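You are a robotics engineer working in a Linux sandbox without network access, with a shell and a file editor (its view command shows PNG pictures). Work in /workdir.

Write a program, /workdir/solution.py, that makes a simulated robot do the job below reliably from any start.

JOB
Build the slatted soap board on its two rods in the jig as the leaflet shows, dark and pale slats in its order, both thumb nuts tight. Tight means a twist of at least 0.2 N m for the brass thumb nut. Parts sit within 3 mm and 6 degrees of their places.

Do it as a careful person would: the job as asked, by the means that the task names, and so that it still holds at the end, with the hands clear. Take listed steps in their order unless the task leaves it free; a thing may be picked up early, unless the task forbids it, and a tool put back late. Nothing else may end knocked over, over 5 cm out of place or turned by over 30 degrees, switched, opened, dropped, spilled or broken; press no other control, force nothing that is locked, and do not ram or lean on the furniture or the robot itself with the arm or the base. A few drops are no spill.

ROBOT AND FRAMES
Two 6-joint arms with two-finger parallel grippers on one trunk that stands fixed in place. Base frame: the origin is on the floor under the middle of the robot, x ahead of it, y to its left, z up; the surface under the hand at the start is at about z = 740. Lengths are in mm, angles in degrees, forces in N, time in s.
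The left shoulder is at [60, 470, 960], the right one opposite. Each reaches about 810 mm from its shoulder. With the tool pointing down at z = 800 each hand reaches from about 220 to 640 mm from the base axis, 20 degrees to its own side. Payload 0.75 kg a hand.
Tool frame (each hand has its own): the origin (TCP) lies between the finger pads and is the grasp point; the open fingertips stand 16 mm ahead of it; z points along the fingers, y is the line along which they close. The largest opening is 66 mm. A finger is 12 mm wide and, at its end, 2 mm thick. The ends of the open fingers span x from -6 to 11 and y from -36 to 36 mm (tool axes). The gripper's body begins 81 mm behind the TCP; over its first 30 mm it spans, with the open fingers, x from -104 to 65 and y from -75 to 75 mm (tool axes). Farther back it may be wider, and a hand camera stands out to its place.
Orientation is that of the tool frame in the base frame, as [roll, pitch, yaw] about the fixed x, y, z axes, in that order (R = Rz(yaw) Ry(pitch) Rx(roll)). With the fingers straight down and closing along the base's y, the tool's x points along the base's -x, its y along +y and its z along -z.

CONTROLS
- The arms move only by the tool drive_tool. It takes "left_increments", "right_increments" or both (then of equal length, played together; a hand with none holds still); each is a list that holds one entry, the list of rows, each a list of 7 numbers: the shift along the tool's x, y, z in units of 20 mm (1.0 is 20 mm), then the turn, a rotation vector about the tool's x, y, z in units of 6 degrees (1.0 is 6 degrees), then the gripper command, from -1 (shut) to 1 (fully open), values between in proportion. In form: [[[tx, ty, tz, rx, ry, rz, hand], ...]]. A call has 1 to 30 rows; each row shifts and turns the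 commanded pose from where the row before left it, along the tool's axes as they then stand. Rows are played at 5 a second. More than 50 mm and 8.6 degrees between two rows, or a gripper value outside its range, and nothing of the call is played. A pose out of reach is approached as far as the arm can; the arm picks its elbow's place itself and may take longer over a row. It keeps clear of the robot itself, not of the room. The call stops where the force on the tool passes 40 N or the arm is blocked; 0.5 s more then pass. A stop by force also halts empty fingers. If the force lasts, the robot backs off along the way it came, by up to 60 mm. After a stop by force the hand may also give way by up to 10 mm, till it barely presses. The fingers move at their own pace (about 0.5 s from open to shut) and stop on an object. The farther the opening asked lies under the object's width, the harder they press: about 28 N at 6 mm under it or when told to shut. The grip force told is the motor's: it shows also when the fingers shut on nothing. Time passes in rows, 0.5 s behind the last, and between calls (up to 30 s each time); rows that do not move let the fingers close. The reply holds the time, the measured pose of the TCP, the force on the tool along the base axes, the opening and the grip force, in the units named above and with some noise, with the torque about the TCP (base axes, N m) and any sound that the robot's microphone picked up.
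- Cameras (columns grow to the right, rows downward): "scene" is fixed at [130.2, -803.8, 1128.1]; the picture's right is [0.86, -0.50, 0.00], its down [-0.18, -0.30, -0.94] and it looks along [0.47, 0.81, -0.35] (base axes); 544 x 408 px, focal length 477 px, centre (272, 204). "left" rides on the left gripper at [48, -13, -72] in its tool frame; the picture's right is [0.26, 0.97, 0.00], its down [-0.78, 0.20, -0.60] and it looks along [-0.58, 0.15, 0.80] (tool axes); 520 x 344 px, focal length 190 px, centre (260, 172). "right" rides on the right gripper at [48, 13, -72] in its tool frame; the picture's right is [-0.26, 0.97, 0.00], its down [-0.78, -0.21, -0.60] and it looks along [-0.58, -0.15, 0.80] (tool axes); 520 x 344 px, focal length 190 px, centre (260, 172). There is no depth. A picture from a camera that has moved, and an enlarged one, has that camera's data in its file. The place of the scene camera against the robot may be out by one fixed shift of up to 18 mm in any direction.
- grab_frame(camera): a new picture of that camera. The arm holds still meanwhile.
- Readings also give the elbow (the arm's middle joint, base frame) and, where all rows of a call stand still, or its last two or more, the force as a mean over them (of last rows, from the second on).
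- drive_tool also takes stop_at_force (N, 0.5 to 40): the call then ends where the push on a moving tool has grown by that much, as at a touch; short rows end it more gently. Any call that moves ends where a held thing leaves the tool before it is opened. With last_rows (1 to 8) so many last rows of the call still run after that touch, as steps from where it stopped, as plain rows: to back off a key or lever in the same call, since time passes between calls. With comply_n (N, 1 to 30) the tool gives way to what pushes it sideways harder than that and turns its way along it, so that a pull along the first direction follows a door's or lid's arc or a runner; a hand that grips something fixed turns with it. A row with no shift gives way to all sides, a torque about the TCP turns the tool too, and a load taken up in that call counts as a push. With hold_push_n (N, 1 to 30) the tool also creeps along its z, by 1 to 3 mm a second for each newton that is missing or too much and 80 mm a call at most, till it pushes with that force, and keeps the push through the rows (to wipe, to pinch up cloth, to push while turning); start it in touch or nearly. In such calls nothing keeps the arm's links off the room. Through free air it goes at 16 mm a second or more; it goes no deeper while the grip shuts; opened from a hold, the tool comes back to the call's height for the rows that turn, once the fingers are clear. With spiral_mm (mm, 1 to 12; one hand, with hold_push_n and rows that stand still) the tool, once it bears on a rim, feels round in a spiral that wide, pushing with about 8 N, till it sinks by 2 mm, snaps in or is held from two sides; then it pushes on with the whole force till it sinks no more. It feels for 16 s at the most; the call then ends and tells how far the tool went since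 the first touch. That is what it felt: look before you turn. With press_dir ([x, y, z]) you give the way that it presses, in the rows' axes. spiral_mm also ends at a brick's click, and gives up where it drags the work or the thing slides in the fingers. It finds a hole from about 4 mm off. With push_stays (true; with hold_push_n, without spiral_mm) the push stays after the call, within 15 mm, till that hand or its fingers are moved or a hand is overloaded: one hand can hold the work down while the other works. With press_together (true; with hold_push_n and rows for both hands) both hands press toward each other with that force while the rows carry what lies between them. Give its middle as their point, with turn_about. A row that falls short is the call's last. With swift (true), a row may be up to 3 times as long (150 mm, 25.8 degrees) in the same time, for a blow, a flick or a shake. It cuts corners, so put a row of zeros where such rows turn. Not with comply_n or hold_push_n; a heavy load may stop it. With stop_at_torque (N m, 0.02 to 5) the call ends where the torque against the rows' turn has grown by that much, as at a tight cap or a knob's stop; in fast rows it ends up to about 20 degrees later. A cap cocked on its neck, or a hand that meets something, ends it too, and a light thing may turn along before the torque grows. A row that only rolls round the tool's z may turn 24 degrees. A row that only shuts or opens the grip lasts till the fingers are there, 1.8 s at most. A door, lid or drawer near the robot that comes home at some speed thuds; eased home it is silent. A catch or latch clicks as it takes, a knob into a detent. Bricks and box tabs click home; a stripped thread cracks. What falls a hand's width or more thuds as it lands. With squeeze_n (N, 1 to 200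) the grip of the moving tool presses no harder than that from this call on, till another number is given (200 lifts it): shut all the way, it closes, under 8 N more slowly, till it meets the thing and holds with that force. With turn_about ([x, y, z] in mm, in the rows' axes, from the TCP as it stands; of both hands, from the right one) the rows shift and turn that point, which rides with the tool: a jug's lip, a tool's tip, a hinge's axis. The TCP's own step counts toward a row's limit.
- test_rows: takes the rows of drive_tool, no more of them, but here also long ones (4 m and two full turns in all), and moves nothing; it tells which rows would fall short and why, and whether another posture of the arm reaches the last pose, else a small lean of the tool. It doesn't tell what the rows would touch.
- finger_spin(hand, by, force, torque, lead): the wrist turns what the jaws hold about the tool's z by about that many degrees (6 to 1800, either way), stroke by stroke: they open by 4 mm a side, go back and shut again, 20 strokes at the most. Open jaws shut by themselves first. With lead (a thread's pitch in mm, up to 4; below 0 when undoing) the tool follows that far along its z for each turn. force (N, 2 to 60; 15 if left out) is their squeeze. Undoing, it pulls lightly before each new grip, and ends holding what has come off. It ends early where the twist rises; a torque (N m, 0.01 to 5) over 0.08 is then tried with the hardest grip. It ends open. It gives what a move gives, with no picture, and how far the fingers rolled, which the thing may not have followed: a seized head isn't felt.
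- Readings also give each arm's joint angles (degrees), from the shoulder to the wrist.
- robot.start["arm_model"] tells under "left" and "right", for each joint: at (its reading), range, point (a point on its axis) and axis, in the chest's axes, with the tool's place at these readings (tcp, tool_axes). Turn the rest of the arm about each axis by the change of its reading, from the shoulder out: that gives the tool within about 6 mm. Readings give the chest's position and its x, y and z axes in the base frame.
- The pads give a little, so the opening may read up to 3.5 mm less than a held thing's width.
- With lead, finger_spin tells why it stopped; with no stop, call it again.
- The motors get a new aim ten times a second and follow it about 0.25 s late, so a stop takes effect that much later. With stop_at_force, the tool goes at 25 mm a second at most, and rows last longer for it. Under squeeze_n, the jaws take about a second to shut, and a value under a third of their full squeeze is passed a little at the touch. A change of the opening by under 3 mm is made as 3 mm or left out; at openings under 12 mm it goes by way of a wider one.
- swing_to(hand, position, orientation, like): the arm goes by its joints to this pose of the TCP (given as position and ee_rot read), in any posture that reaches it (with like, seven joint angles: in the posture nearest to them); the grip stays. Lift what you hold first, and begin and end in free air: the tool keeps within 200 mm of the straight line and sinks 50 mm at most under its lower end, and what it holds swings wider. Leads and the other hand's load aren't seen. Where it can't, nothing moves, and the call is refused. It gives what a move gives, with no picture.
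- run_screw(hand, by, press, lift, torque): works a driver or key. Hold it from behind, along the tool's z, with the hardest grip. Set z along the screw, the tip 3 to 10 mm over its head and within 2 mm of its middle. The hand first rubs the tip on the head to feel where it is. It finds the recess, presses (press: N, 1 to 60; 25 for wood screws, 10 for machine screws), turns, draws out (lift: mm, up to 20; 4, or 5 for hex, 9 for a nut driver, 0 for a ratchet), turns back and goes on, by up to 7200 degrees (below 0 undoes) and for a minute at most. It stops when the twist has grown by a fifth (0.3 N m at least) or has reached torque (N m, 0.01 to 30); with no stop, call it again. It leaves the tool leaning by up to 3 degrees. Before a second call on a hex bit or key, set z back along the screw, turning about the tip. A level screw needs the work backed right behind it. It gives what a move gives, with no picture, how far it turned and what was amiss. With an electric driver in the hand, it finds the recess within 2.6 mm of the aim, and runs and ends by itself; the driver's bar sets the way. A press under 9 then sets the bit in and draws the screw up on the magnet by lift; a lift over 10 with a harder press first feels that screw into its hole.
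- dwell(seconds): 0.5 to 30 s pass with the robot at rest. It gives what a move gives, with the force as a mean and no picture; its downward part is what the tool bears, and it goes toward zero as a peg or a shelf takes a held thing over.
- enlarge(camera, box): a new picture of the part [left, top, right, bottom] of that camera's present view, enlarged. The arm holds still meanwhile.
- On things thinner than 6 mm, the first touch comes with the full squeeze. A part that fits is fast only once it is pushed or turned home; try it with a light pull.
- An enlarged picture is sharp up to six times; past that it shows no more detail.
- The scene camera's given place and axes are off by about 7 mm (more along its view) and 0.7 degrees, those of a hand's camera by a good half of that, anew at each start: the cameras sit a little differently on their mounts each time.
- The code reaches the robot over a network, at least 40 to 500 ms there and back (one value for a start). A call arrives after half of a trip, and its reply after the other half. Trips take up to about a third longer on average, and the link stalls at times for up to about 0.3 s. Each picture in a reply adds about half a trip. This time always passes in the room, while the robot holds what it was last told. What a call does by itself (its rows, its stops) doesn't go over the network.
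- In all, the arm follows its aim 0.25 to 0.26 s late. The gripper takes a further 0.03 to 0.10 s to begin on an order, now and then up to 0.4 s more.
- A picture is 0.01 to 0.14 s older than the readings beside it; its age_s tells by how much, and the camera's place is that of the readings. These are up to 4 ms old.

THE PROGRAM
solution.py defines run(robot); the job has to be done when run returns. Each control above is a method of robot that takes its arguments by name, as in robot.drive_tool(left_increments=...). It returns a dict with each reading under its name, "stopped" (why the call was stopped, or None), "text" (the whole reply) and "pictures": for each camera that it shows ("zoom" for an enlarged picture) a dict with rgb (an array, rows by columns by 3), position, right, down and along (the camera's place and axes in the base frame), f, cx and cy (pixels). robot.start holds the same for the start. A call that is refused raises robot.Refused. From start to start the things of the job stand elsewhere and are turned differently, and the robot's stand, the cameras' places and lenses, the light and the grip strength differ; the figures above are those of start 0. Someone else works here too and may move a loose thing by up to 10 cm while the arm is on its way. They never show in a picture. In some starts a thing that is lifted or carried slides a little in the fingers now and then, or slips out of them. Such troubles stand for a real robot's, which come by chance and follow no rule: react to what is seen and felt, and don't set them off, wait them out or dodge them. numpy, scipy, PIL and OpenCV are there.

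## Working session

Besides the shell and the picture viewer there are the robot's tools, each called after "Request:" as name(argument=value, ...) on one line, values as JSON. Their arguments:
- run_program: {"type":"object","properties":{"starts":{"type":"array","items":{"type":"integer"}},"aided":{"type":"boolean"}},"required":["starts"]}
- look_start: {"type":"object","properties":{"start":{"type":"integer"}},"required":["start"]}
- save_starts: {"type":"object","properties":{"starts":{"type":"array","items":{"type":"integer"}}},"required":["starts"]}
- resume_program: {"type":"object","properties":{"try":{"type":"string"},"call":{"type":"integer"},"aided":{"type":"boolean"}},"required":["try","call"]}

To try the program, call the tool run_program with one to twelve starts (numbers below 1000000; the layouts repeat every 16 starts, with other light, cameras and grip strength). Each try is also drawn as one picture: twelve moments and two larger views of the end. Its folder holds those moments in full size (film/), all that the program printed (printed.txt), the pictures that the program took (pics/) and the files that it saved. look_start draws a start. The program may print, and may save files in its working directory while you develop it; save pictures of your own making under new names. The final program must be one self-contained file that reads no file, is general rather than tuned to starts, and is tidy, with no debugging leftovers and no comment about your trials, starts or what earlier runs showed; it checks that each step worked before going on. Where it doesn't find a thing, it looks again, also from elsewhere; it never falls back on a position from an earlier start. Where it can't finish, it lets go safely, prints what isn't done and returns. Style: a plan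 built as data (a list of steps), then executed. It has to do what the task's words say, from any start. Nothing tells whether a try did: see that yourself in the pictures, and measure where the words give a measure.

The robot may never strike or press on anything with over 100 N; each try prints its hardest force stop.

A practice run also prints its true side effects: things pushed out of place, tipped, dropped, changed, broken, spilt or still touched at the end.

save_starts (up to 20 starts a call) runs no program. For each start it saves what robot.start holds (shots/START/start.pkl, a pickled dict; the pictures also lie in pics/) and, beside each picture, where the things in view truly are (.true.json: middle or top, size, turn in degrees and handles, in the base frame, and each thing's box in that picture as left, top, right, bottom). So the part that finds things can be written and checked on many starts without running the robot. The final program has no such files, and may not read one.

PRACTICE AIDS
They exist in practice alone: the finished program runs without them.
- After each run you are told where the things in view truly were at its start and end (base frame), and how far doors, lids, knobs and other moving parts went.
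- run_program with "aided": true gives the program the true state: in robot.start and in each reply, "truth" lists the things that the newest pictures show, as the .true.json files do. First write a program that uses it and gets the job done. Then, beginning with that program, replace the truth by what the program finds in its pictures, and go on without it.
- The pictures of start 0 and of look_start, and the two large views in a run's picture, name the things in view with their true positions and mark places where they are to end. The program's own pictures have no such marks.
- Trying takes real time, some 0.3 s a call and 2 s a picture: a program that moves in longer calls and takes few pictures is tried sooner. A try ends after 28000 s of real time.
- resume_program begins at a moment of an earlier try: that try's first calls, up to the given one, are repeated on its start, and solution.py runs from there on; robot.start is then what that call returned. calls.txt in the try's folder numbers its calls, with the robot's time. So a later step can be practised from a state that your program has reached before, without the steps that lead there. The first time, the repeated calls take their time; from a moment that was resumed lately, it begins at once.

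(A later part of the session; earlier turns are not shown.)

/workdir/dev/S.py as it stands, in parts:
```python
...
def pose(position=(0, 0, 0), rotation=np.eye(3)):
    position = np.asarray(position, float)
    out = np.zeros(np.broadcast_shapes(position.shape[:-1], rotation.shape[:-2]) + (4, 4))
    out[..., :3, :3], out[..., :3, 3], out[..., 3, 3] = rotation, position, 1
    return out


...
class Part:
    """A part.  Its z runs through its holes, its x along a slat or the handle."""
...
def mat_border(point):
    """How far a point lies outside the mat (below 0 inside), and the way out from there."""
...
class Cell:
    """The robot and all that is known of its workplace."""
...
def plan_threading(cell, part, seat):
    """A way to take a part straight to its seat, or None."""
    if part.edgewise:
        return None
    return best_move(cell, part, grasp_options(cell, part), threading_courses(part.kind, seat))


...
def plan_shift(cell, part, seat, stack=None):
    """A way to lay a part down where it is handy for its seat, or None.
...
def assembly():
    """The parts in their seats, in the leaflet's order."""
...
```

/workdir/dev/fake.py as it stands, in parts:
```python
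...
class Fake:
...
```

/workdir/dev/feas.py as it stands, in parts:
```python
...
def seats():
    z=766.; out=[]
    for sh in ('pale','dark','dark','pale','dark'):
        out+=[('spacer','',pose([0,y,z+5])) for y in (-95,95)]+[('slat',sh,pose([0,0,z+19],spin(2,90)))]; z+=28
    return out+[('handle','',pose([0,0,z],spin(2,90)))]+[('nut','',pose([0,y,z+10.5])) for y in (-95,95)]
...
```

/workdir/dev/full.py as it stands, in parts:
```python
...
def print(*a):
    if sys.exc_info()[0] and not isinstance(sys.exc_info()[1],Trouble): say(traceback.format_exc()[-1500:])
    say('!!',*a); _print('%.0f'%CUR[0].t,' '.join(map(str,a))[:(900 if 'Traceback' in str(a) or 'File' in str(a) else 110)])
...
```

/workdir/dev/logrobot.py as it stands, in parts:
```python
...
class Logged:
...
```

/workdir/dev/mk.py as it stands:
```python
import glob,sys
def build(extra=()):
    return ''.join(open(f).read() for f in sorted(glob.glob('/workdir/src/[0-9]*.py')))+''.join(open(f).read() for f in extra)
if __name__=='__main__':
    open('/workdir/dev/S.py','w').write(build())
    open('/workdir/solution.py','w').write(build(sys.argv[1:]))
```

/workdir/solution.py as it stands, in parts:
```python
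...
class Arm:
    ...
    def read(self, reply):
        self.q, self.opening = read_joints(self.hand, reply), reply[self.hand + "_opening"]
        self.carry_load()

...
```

View /workdir/dev/m.png

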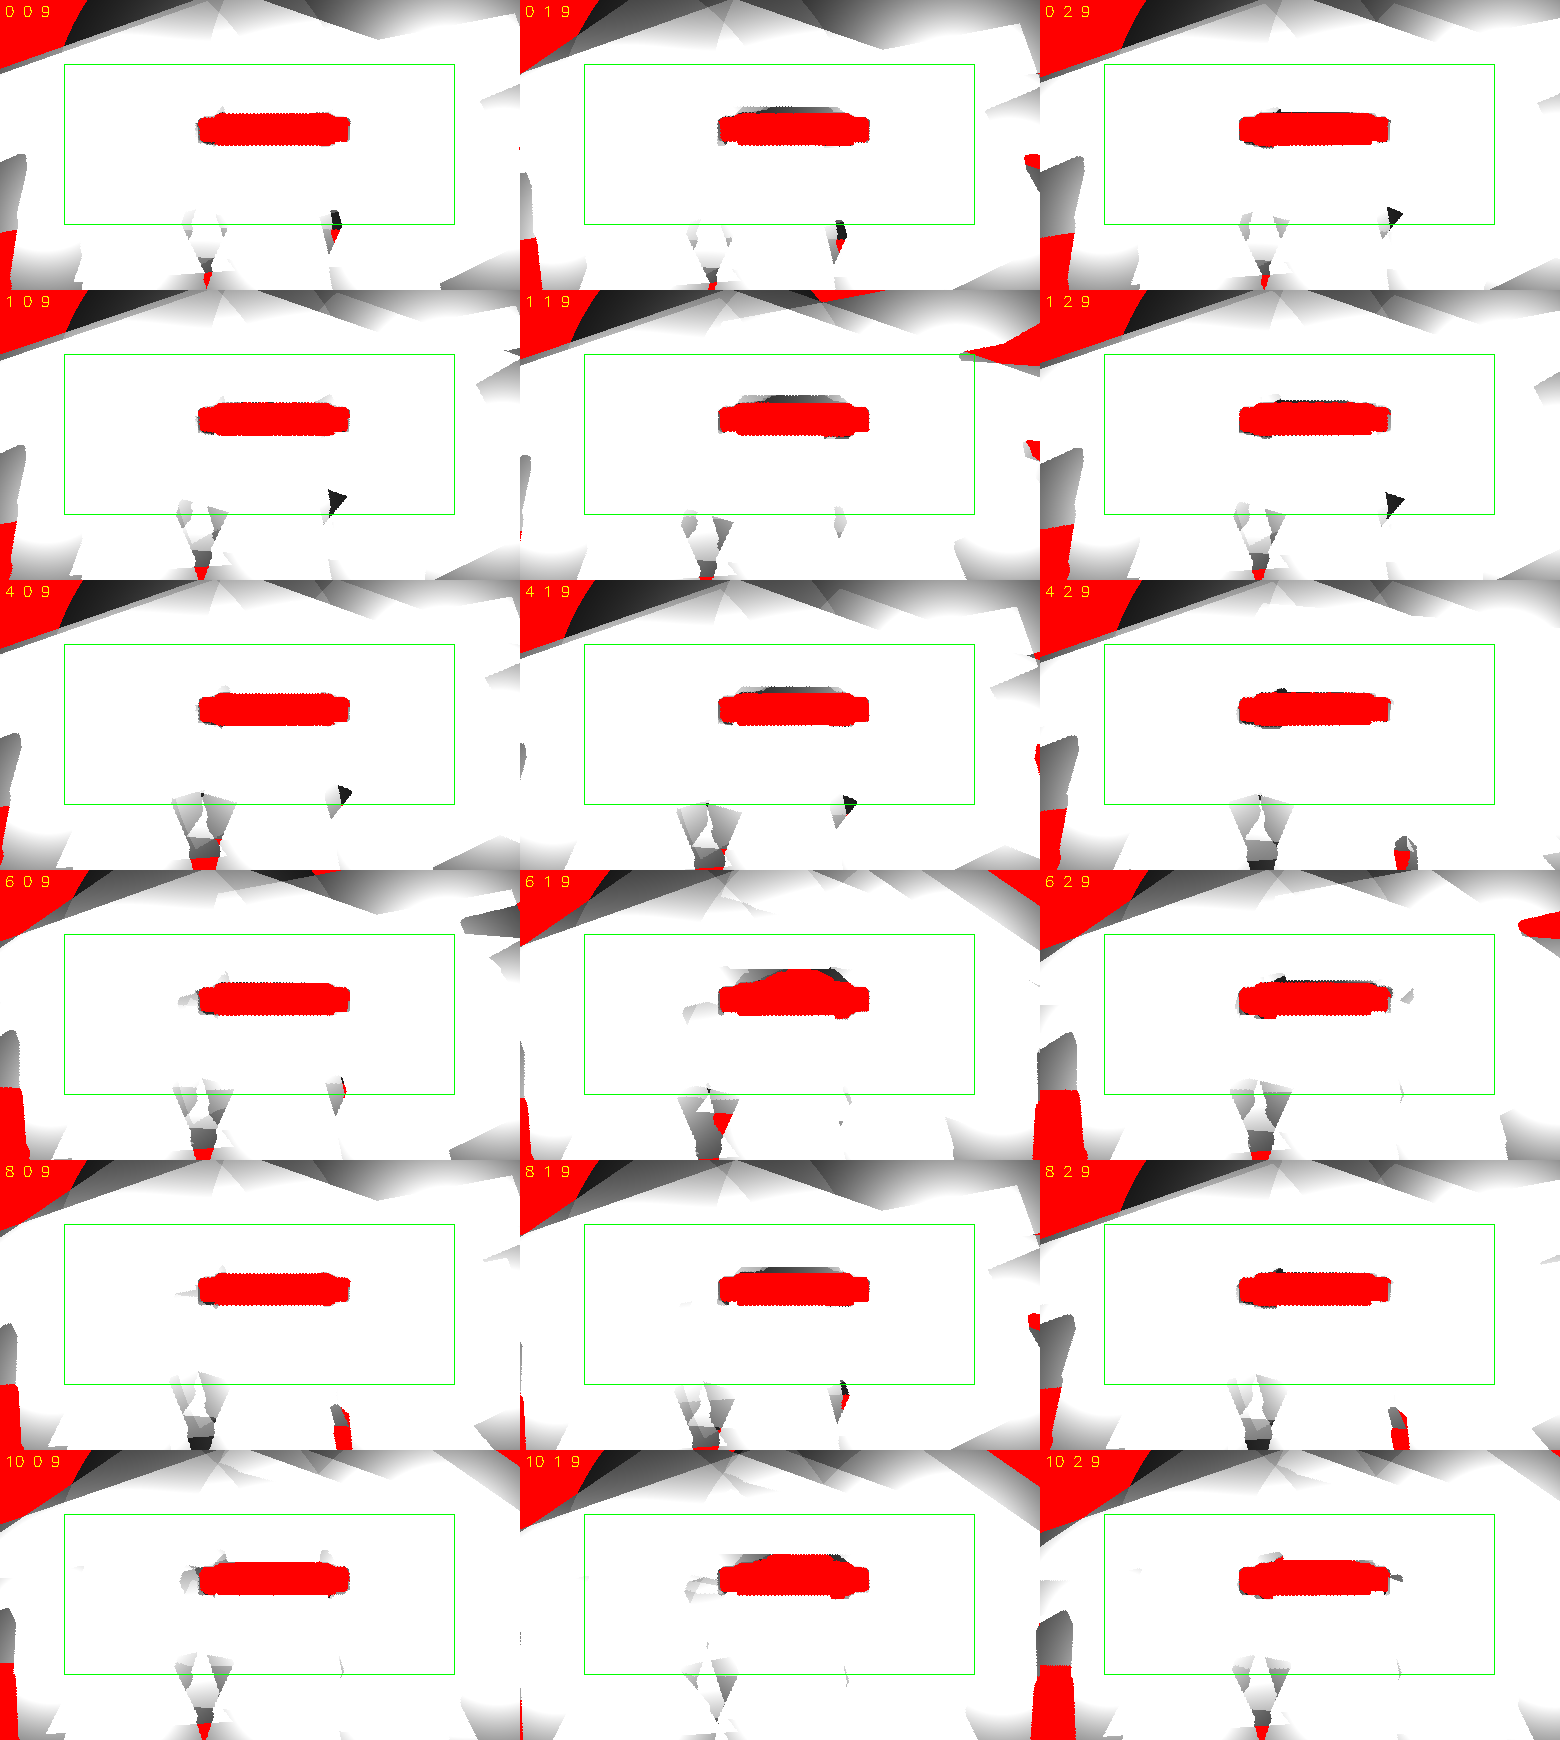

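```bash
cd /workdir/dev; export OMP_NUM_THREADS=1; (python3 dry.py 0 1 2 3 4 5 6 7 > /tmp/a.txt 2>&1 & python3 dry.py 8 9 10 11 12 13 14 15 > /tmp/b.txt 2>&1; wait); cat /tmp/a.txt /tmp/b.txt | grep -v "strokes\|take spacer\|shift to\|^ *[0-9]* #[0-9]* !! A thumb\|^[0-9]* A thumb\|!! The soap" | cut -c1-170
```

```text
981 The soap board is built and both thumb nuts are tight.
start 0 t 980.8000000000349 cpu 19.404231309890747
1065 The soap board is built and both thumb nuts are tight.
start 1 t 1065.0000000000423 cpu 22.883177995681763
1060 The soap board is built and both thumb nuts are tight.
start 2 t 1060.4000000000426 cpu 20.013154983520508
989 The soap board is built and both thumb nuts are tight.
start 3 t 989.1000000000344 cpu 16.734256982803345
1025 The soap board is built and both thumb nuts are tight.
start 4 t 1024.9000000000394 cpu 20.679779529571533
958 The soap board is built and both thumb nuts are tight.
start 5 t 958.2000000000309 cpu 13.056657075881958
1050 The soap board is built and both thumb nuts are tight.
start 6 t 1050.200000000045 cpu 22.008528470993042
1065 The soap board is built and both thumb nuts are tight.
start 7 t 1064.800000000045 cpu 21.629767656326294
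1010 The soap board is built and both thumb nuts are tight.
start 8 t 1009.50000000004 cpu 21.1269371509552
1052 The soap board is built and both thumb nuts are tight.
start 9 t 1052.4000000000426 cpu 27.11718440055847
1038 The soap board is built and both thumb nuts are tight.
start 10 t 1037.6000000000424 cpu 21.523963689804077
1057 The soap board is built and both thumb nuts are tight.
start 11 t 1056.6000000000422 cpu 22.49280571937561
1024 The soap board is built and both thumb nuts are tight.
start 12 t 1023.500000000038 cpu 16.419480562210083
1023 The soap board is built and both thumb nuts are tight.
start 13 t 1023.1000000000386 cpu 25.64254379272461
1041 The soap board is built and both thumb nuts are tight.
start 14 t 1040.70000000004 cpu 23.015183687210083
1020 The soap board is built and both thumb nuts are tight.
start 15 t 1020.5000000000397 cpu 21.360027313232422
```

```bash
cd /workdir/dev; cat > t_far.py <<'E'
from t_park import *
from fake import Fake
import os,time
os.chdir('/tmp')
for n in map(int,sys.argv[1:]):
    F=m.Logged(Fake(n)); c=m.Cell(F); seats=m.assembly(); c.stack=seats[:13]; print('layout',n)
    for x in (230,190,150,100,40,-60,-160,-210):
        row=''
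        for y in (460,380,300,200,120,60,0,-60,-120,-200,-280,-340,-400,-460):
            if (x>150 and y>-280) or (abs(x)<45 and abs(y)<160): row+='  . '; continue
            z=745 if m.mat_border(np.array([x,y,0.]))[0]>0 else 753
            p=m.Part('spacer',m.pose([x,y,z])); c.loose=[p]
            mv=m.plan_threading(c,p,seats[13].frame)
            row+='  '+(mv.arm.hand[0]+' ' if mv and mv.handy else 's ' if m.plan_shift(c,p,seats[13].frame) else 'u ' if mv else 'X ')
        print('%5d'%x,row)
E
export OMP_NUM_THREADS=1; (python3 t_far.py 7 10 4 > /tmp/a.txt 2>&1 & python3 t_far.py 6 8 2 > /tmp/b.txt 2>&1; wait); cat /tmp/a.txt /tmp/b.txt
```

```text
layout 7
  230   .   .   .   .   .   .   .   .   .   .   s   r   r   r 
  190   .   .   .   .   .   .   .   .   .   .   r   r   r   r 
  150   l   l   l   s   X   X   X   X   s   r   r   r   r   r 
  100   l   l   l   l   X   X   s   r   r   r   r   r   r   r 
   40   l   l   l   l   .   .   .   .   .   r   r   r   r   r 
  -60   l   l   l   l   l   r   r   r   r   r   r   r   r   r 
 -160   l   l   l   r   l   r   l   r   r   r   r   r   r   r 
 -210   l   l   l   l   l   r   r   r   r   r   r   r   r   r 
layout 10
  230   .   .   .   .   .   .   .   .   .   .   r   r   r   r 
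  190   .   .   .   .   .   .   .   .   .   .   r   r   r   r 
  150   l   l   l   l   s   X   X   X   s   r   r   r   r   r 
  100   l   l   l   l   l   l   X   s   r   r   r   r   r   r 
   40   l   l   l   l   .   .   .   .   .   r   r   r   r   r 
  -60   l   l   l   l   l   l   l   l   r   r   r   r   r   r 
 -160   l   l   l   l   l   l   l   l   l   r   r   r   r   r 
 -210   l   l   l   l   l   l   l   r   r   r   r   r   r   r 
layout 4
  230   .   .   .   .   .   .   .   .   .   .   r   r   r   r 
  190   .   .   .   .   .   .   .   .   .   .   r   r   r   r 
  150   l   l   l   s   X   s   s   s   s   r   r   r   r   r 
  100   l   l   l   l   l   r   r   s   r   r   r   r   r   r 
   40   l   l   l   l   .   .   .   .   .   r   r   r   r   r 
  -60   l   l   l   r   r   r   r   r   r   r   r   r   r   r 
 -160   l   l   l   r   r   r   r   r   r   r   r   r   r   r 
 -210   l   l   l   l   l   r   r   r   r   r   r   r   r   r 
layout 6
  230   .   .   .   .   .   .   .   .   .   .   X   X   X   X 
  190   .   .   .   .   .   .   .   .   .   .   s   s   r   r 
  150   l   l   l   X   X   X   X   X   X   s   s   s   r   r 
  100   l   l   l   l   X   X   X   X   r   r   r   r   r   r 
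   40   l   l   l   l   .   .   .   .   .   r   r   r   r   r 
  -60   l   l   l   l   l   l   l   r   r   r   r   r   r   r 
 -160   l   l   l   l   l   l   l   l   r   r   r   r   r   r 
 -210   l   l   l   l   l   l   l   l   r   r   r   r   r   r 
layout 8
  230   .   .   .   .   .   .   .   .   .   .   X   X   X   X 
  190   .   .   .   .   .   .   .   .   .   .   r   r   r   r 
  150   l   l   s   X   X   X   X   X   X   r   r   r   r   r 
  100   l   l   l   s   X   X   X   X   r   r   r   r   r   r 
   40   l   l   l   l   .   .   .   .   .   r   r   r   r   r 
  -60   l   l   l   l   l   r   r   r   r   r   r   r   r   r 
 -160   l   l   l   l   r   r   r   r   r   r   r   r   r   r 
 -210   l   l   l   r   r   r   r   r   r   r   r   r   r   r 
layout 2
  230   .   .   .   .   .   .   .   .   .   .   r   r   r   r 
  190   .   .   .   .   .   .   .   .   .   .   r   r   r   r 
  150   l   l   l   l   s   X   X   X   s   r   r   r   r   r 
  100   l   l   l   l   l   X   s   r   r   r   r   r   r   r 
   40   l   l   l   l   .   .   .   .   .   r   r   r   r   r 
  -60   l   l   l   l   l   l   l   r   r   r   r   r   r   r 
 -160   l   l   l   l   r   l   l   l   r   r   r   r   r   r 
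 -210   l   l   l   l   l   l   r   r   r   r   r   r   r   r 
```

```bash
cd /workdir/dev; cp ../solution.py /tmp/solution_logged_028.py; python3 mk.py; cp -r ../src /tmp/src_028; cd ..; cp solution.py /tmp/solution_028.py; python3 - <<'E'
import ast,re
s=open('solution.py').read(); t=ast.parse(s)
print(len(s.split('\n')),'lines; longest',max(map(len,s.split('\n'))))
names=[n.name for n in ast.walk(t) if isinstance(n,(ast.FunctionDef,ast.ClassDef))]+[x.id for n in t.body if isinstance(n,ast.Assign) for tg in n.targets for x in ast.walk(tg) if isinstance(x,ast.Name)]
print('unused',[n for n in names if len(re.findall(r'\b'+n+r'\b',s))<2])
print(re.findall(r'open\(|pickle|truth|print\(.*',s))
import solution; print(len(solution.PLAN))
E
rm -rf __pycache__
```

```text
2409 lines; longest 113
unused ['on_level']
['print(f"A thumb nut has taken a twist of about {torque:.2f} N m.")', 'print(f"{step.text}: {trouble}")', 'print("Not done: " + "; ".join(step.text for step in undone) if undone else']
24
```

Request:
run_program(starts=[3004,3006,3009,3014])

```text
start 3004: the program ran to its end; ended at 1359 s after 841 calls; force stops 0; side effects: none; picture: runs/028_start3004/film.png
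truly, at the start (base frame, mm): slat spacer middle [435.0, -54.0, 753.0], turned 64.0 degrees; slat spacer middle [613.0, -326.0, 750.0], turned 80.0 degrees; pale ash slat middle [448.0, 243.0, 757.0], turned 0.0 degrees; slat spacer middle [521.0, -405.0, 753.0], turned 158.0 degrees; slat spacer middle [587.0, -120.0, 753.0], turned 84.0 degrees; dark teak slat middle [448.0, 135.0, 757.0], turned 0.0 degrees; slat spacer middle [514.0, -349.0, 753.0], turned -37.0 degrees; slat spacer middle [291.0, -163.0, 753.0], turned -144.0 degrees; dark teak slat middle [448.0, 351.0, 757.0], turned 0.0 degrees; slat spacer middle [565.0, -196.0, 753.0], turned 155.0 degrees; slat spacer middle [354.0, -315.0, 753.0], turned -161.0 degrees; pale ash slat middle [448.0, 297.0, 757.0], turned 0.0 degrees; slat spacer middle [298.0, -242.0, 753.0], turned 11.0 degrees; slat spacer middle [527.0, -233.0, 753.0], turned 129.0 degrees; dark teak slat middle [448.0, 189.0, 757.0], turned 0.0 degrees; steel hanging handle middle [364.0, -39.0, 763.0], turned 99.0 degrees
truly, at the end (base frame, mm): pale ash slat middle [478.0, -50.0, 785.0], turned -90.0 degrees; dark teak slat middle [478.0, -49.0, 813.0], turned -90.0 degrees; dark teak slat middle [479.0, -50.0, 896.0], turned 90.0 degrees; pale ash slat middle [478.0, -49.0, 869.0], turned -90.0 degrees; dark teak slat middle [478.0, -49.0, 841.0], turned -90.0 degrees; steel hanging handle middle [479.0, -51.0, 921.0], turned 90.0 degrees; brass thumb nut middle [477.0, -145.0, 916.0], turned 169.0 degrees; brass thumb nut middle [478.0, 45.0, 916.0], turned 145.0 degrees; lavender guest soap middle [717.0, 330.0, 759.0], turned -86.0 degrees; blue guest towel middle [648.0, -652.0, 762.0], its own corners [[724.0, -750.0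, 743.0], [629.0, -687.0, 743.0], [516.0, -689.0, 774.0], [706.0, -505.0, 747.0]], 30% lying open; bamboo drain grid middle [750.0, 428.0, 759.0], turned -2.0 degrees; slat jig board middle [448.0, -20.0, 751.0], turned -90.0 degrees; lavender guest soap middle [783.0, 330.0, 759.0], turned -93.0 degrees; teak rod rail middle [478.0, -50.0, 831.0], turned -90.0 degrees
put a dark slat on both rods at 813 mm: the slat in the hand cannot be made out
A thumb nut has taken a twist of about 0.38 N m.
A thumb nut has taken a twist of about 0.43 N m.
A thumb nut has taken a twist of about 0.44 N m.
The soap board is built and both thumb nuts are tight.

start 3006: the program ran to its end; ended at 1522 s after 774 calls; force stops 0; side effects: none; picture: runs/028_start3006/film.png
truly, at the start (base frame, mm): slat spacer middle [592.0, -173.0, 753.0], turned -36.0 degrees; slat spacer middle [567.0, 54.0, 753.0], turned 52.0 degrees; pale ash slat middle [448.0, 293.0, 757.0], turned 0.0 degrees; slat spacer middle [613.0, -134.0, 750.0], turned 144.0 degrees; slat spacer middle [389.0, -128.0, 753.0], turned -88.0 degrees; dark teak slat middle [497.0, 165.0, 757.0], turned -3.0 degrees; slat spacer middle [319.0, -189.0, 753.0], turned -96.0 degrees; slat spacer middle [279.0, -261.0, 749.0], turned -85.0 degrees; dark teak slat middle [393.0, 411.0, 757.0], turned 179.0 degrees; slat spacer middle [594.0, -52.0, 753.0], turned 90.0 degrees; slat spacer middle [377.0, -314.0, 753.0], turned -71.0 degrees; pale ash slat middle [448.0, 347.0, 757.0], turned 0.0 degrees; slat spacer middle [308.0, -306.0, 753.0], turned -102.0 degrees; slat spacer middle [437.0, 19.0, 753.0], turned 164.0 degrees; dark teak slat middle [448.0, 239.0, 757.0], turned 0.0 degrees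; steel hanging handle middle [358.0, 0.0, 763.0], turned -90.0 degrees
truly, at the end (base frame, mm): pale ash slat middle [478.0, 0.0, 785.0], turned -90.0 degrees; dark teak slat middle [479.0, 0.0, 813.0], turned -90.0 degrees; dark teak slat middle [479.0, 0.0, 896.0], turned -90.0 degrees; pale ash slat middle [478.0, -1.0, 868.0], turned 90.0 degrees; dark teak slat middle [479.0, -1.0, 841.0], turned -90.0 degrees; steel hanging handle middle [478.0, 0.0, 921.0], turned -90.0 degrees; brass thumb nut middle [478.0, -95.0, 916.0], turned -91.0 degrees; brass thumb nut middle [479.0, 95.0, 916.0], turned 15.0 degrees; blue guest towel middle [648.0, -602.0, 762.0], its own corners [[724.0, -700.0, 743.0], [629.0, -637.0, 743.0], [516.0, -639.0, 774.0], [706.0, -455.0, 747.0]], 30% lying open; lavender guest soap middle [717.0, 380.0, 759.0], turned -86.0 degrees; bamboo drain grid middle [750.0, 478.0, 759.0], turned -2.0 degrees; slat jig board middle [448.0, 30.0, 751.0], turned -90.0 degrees; lavender guest soap middle [783.0, 380.0, 759.0], turned -93.0 degrees; teak rod rail middle [478.0, 0.0, 831.0], turned -90.0 degrees
A thumb nut has taken a twist of about 0.39 N m.
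A thumb nut has taken a twist of about 0.45 N m.
A thumb nut has taken a twist of about 0.40 N m.
The soap board is built and both thumb nuts are tight.

start 3009: the program ran to its end; ended at 1453 s after 796 calls; force stops 0; side effects: none; picture: runs/028_start3009/film.png
truly, at the start (base frame, mm): slat spacer middle [431.0, -138.0, 753.0], turned 19.0 degrees; slat spacer middle [401.0, -352.0, 753.0], turned 76.0 degrees; pale ash slat middle [485.0, 200.0, 757.0], turned 179.0 degrees; slat spacer middle [574.0, -438.0, 753.0], turned 25.0 degrees; slat spacer middle [590.0, -73.0, 753.0], turned 46.0 degrees; dark teak slat middle [448.0, 85.0, 757.0], turned 0.0 degrees; slat spacer middle [324.0, -113.0, 753.0], turned -175.0 degrees; slat spacer middle [301.0, -270.0, 753.0], turned 130.0 degrees; dark teak slat middle [448.0, 301.0, 757.0], turned 0.0 degrees; slat spacer middle [518.0, -107.0, 753.0], turned -10.0 degrees; slat spacer middle [532.0, -431.0, 753.0], turned 95.0 degrees; pale ash slat middle [448.0, 247.0, 757.0], turned 0.0 degrees; slat spacer middle [301.0, -202.0, 753.0], turned -87.0 degrees; slat spacer middle [451.0, -309.0, 753.0], turned -159.0 degrees; dark teak slat middle [448.0, 139.0, 757.0], turned 0.0 degrees; steel hanging handle middle [358.0, -100.0, 763.0], turned -90.0 degrees
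truly, at the end (base frame, mm): pale ash slat middle [478.0, -100.0, 785.0], turned 89.0 degrees; dark teak slat middle [478.0, -100.0, 813.0], turned -90.0 degrees; dark teak slat middle [479.0, -99.0, 897.0], turned -90.0 degrees; pale ash slat middle [479.0, -99.0, 869.0], turned -90.0 degrees; dark teak slat middle [479.0, -99.0, 841.0], turned -90.0 degrees; steel hanging handle middle [478.0, -99.0, 921.0], turned -90.0 degrees; brass thumb nut middle [478.0, -4.0, 916.0], turned -164.0 degrees; brass thumb nut middle [478.0, -194.0, 916.0], turned -8.0 degrees; blue guest towel middle [649.0, -702.0, 762.0], its own corners [[725.0, -799.0, 743.0], [629.0, -736.0, 743.0], [516.0, -739.0, 774.0], [706.0, -554.0, 747.0]], 30% lying open; lavender guest soap middle [717.0, 280.0, 759.0], turned -86.0 degrees; slat jig board middle [448.0, -70.0, 751.0], turned -90.0 degrees; teak rod rail middle [478.0, -99.0, 831.0], turned -90.0 degrees
A thumb nut has taken a twist of about 0.34 N m.
turn the thumb nut on the left rod tight: the nut is not between the fingers
turn the thumb nut on the left rod tight: the nut is not between the fingers
turn the thumb nut on the left rod tight: the nut is not between the fingers
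A thumb nut has taken a twist of about 0.35 N m.
Not done: turn the thumb nut on the left rod tight

start 3014: the program ran to its end; ended at 1628 s after 895 calls; force stops 0; side effects: none; picture: runs/028_start3014/film.png
truly, at the start (base frame, mm): slat spacer middle [504.0, -247.0, 753.0], turned -162.0 degrees; slat spacer middle [706.0, -269.0, 753.0], turned -6.0 degrees; pale ash slat middle [548.0, 243.0, 757.0], turned 0.0 degrees; slat spacer middle [649.0, -404.0, 753.0], turned 151.0 degrees; slat spacer middle [679.0, -153.0, 753.0], turned 37.0 degrees; dark teak slat middle [548.0, 135.0, 757.0], turned 0.0 degrees; slat spacer middle [716.0, -401.0, 749.0], turned 47.0 degrees; slat spacer middle [651.0, -321.0, 753.0], turned -120.0 degrees; dark teak slat middle [548.0, 351.0, 757.0], turned 0.0 degrees; slat spacer middle [630.0, -128.0, 753.0], turned 113.0 degrees; slat spacer middle [542.0, -317.0, 753.0], turned 115.0 degrees; pale ash slat middle [548.0, 297.0, 757.0], turned 0.0 degrees; slat spacer middle [613.0, -336.0, 753.0], turned -17.0 degrees; slat spacer middle [657.0, -234.0, 753.0], turned -58.0 degrees; dark teak slat middle [548.0, 189.0, 757.0], turned 0.0 degrees; steel hanging handle middle [458.0, -50.0, 763.0], turned -90.0 degrees
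truly, at the end (base frame, mm): pale ash slat middle [578.0, -51.0, 785.0], turned -90.0 degrees; dark teak slat middle [578.0, -51.0, 841.0], turned -91.0 degrees; dark teak slat middle [579.0, -50.0, 813.0], turned -90.0 degrees; pale ash slat middle [579.0, -51.0, 869.0], turned -90.0 degrees; dark teak slat middle [579.0, -51.0, 896.0], turned -91.0 degrees; steel hanging handle middle [579.0, -51.0, 921.0], turned -91.0 degrees; brass thumb nut middle [579.0, 44.0, 916.0], turned -28.0 degrees; brass thumb nut middle [578.0, -146.0, 916.0], turned -124.0 degrees; lavender guest soap middle [817.0, 330.0, 759.0], turned -86.0 degrees; blue guest towel middle [748.0, -652.0, 762.0], its own corners [[824.0, -750.0, 743.0], [729.0, -687.0, 743.0], [616.0, -689.0, 774.0], [806.0, -505.0, 747.0]], 30% lying open; bamboo drain grid middle [850.0, 428.0, 759.0], turned -2.0 degrees; slat jig board middle [548.0, -20.0, 751.0], turned -90.0 degrees; lavender guest soap middle [883.0, 330.0, 759.0], turned -93.0 degrees; teak rod rail middle [578.0, -51.0, 831.0], turned -90.0 degrees
put a dark slat on both rods at 841 mm: no slat is to be had
put a spacer on the left rod at 855 mm: the spacer lies otherwise
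put a spacer on the right rod at 883 mm: the spacer lies otherwise
put a spacer on the left rod at 883 mm: the spacer lies otherwise
put a thumb nut on the right rod: the nut lies otherwise
put a thumb nut on the right rod: the nut lies otherwise
A thumb nut has taken a twist of about 0.34 N m.
put a thumb nut on the left rod: the nut lies otherwise
turn the thumb nut on the left rod tight: the nut is not between the fingers
turn the thumb nut on the left rod tight: the nut is not between the fingers
turn the thumb nut on the left rod tight: the nut is not between the fingers
A thumb nut has taken a twist of about 0.43 N m.
Not done: turn the thumb nut on the left rod tight
```

```bash
cd /workdir; ls runs/028_start3009 runs/028_start3009/film; tail -120 runs/028_start3009/calls.txt | cut -c1-200; ls runs/028_start3009/pics | tail -40 | tr '\n' ' '
```

```text
runs/028_start3009:
calls.txt
film
film.png
pics
printed.txt
solution.py

runs/028_start3009/film:
00_0s.png
01_39s.png
02_97s.png
03_144s.png
04_233s.png
05_326s.png
06_509s.png
07_706s.png
08_871s.png
09_1020s.png
10_1258s.png
11_1453s.png
677 1229.5 s drive_tool
678 1231.9 s drive_tool
679 1235.3 s drive_tool
680 1237.6 s drive_tool
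681 1241.0 s drive_tool
682 1243.3 s drive_tool
683 1246.6 s drive_tool
684 1249.1 s drive_tool
685 1252.4 s drive_tool
686 1254.8 s drive_tool
687 1258.2 s drive_tool
688 1260.5 s drive_tool
689 1263.9 s drive_tool
690 1266.2 s drive_tool
691 1269.6 s drive_tool
692 1271.9 s drive_tool
693 1275.2 s drive_tool
694 1277.6 s drive_tool
695 1280.9 s drive_tool
696 1283.5 s drive_tool
697 1286.8 s drive_tool
698 1289.2 s drive_tool
699 1292.7 s drive_tool
700 1295.1 s drive_tool
701 1298.5 s drive_tool
702 1300.9 s drive_tool
703 1304.2 s drive_tool
704 1306.6 s drive_tool
705 1309.9 s drive_tool
706 1312.4 s drive_tool
707 1315.7 s drive_tool
708 1318.2 s drive_tool
709 1321.5 s drive_tool
710 1323.9 s drive_tool
711 1327.3 s drive_tool
712 1329.7 s drive_tool
713 1333.0 s drive_tool
714 1335.5 s drive_tool
715 1338.8 s drive_tool
716 1341.2 s drive_tool
717 1344.5 s drive_tool
718 1345.5 s drive_tool
719 1347.4 s drive_tool
720 1349.6 s drive_tool
721 1349.9 s grab_frame
722 1350.3 s enlarge
723 1352.5 s drive_tool
724 1354.2 s drive_tool
725 1355.2 s drive_tool
726 1356.1 s drive_tool
727 1357.1 s drive_tool
728 1358.0 s drive_tool
729 1358.9 s drive_tool
730 1359.9 s drive_tool
731 1360.8 s drive_tool
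732 1361.8 s drive_tool
733 1365.2 s drive_tool
734 1366.7 s drive_tool
735 1368.6 s drive_tool
736 1370.9 s drive_tool
737 1371.1 s grab_frame
738 1371.5 s enlarge
739 1373.6 s drive_tool
740 1375.4 s drive_tool
741 1376.4 s drive_tool
742 1377.4 s drive_tool
743 1378.3 s drive_tool
744 1379.2 s drive_tool
745 1380.2 s drive_tool
746 1381.1 s drive_tool
747 1382.2 s drive_tool
748 1383.1 s drive_tool
749 1386.5 s drive_tool
750 1387.4 s drive_tool
751 1389.4 s drive_tool
752 1393.0 s drive_tool
753 1397.1 s drive_tool
754 1397.4 s grab_frame
755 1397.8 s enlarge
756 1400.0 s drive_tool
757 1401.8 s drive_tool
758 1402.8 s drive_tool
759 1403.7 s drive_tool
760 1404.8 s drive_tool
761 1405.7 s drive_tool
762 1406.7 s drive_tool
763 1407.6 s drive_tool
764 1408.6 s drive_tool
765 1409.6 s drive_tool
766 1410.7 s drive_tool
767 1411.8 s drive_tool
768 1415.5 s drive_tool
769 1418.3 s drive_tool
770 1422.0 s drive_tool
771 1423.0 s drive_tool
772 1423.9 s drive_tool
773 1425.0 s drive_tool
774 1426.1 s drive_tool
775 1427.0 s drive_tool
776 1428.0 s drive_tool
777 1428.9 s drive_tool
778 1430.0 s drive_tool
779 1430.9 s drive_tool
780 1431.8 s drive_tool
781 1435.6 s drive_tool
782 1436.6 s drive_tool
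783 1437.5 s drive_tool
784 1438.5 s drive_tool
785 1439.4 s drive_tool
786 1440.4 s drive_tool
787 1441.3 s drive_tool
788 1442.4 s drive_tool
789 1443.3 s drive_tool
790 1444.2 s drive_tool
791 1445.2 s drive_tool
792 1446.7 s drive_tool
793 1448.6 s drive_tool
794 1448.8 s grab_frame
795 1449.3 s enlarge
796 1452.4 s drive_tool
553_zoom.json 553_zoom.png 662_right.json 662_right.png 663_zoom.json 663_zoom.png 671_right.json 671_right.png 672_zoom.json 672_zoom.png 679_right.json 679_right.png 680_zoom.json 680_zoom.png 683_zoom.json 683_zoom.png 687_right.json 687_right.png 688_zoom.json 688_zoom.png 691_left.json 691_left.png 692_zoom.json 692_zoom.png 781_left.json 781_left.png 782_zoom.json 782_zoom.png 797_left.json 797_left.png 798_zoom.json 798_zoom.png 814_right.json 814_right.png 816_zoom.json 816_zoom.png 855_right.json 855_right.png 856_zoom.json 856_zoom.png 
```

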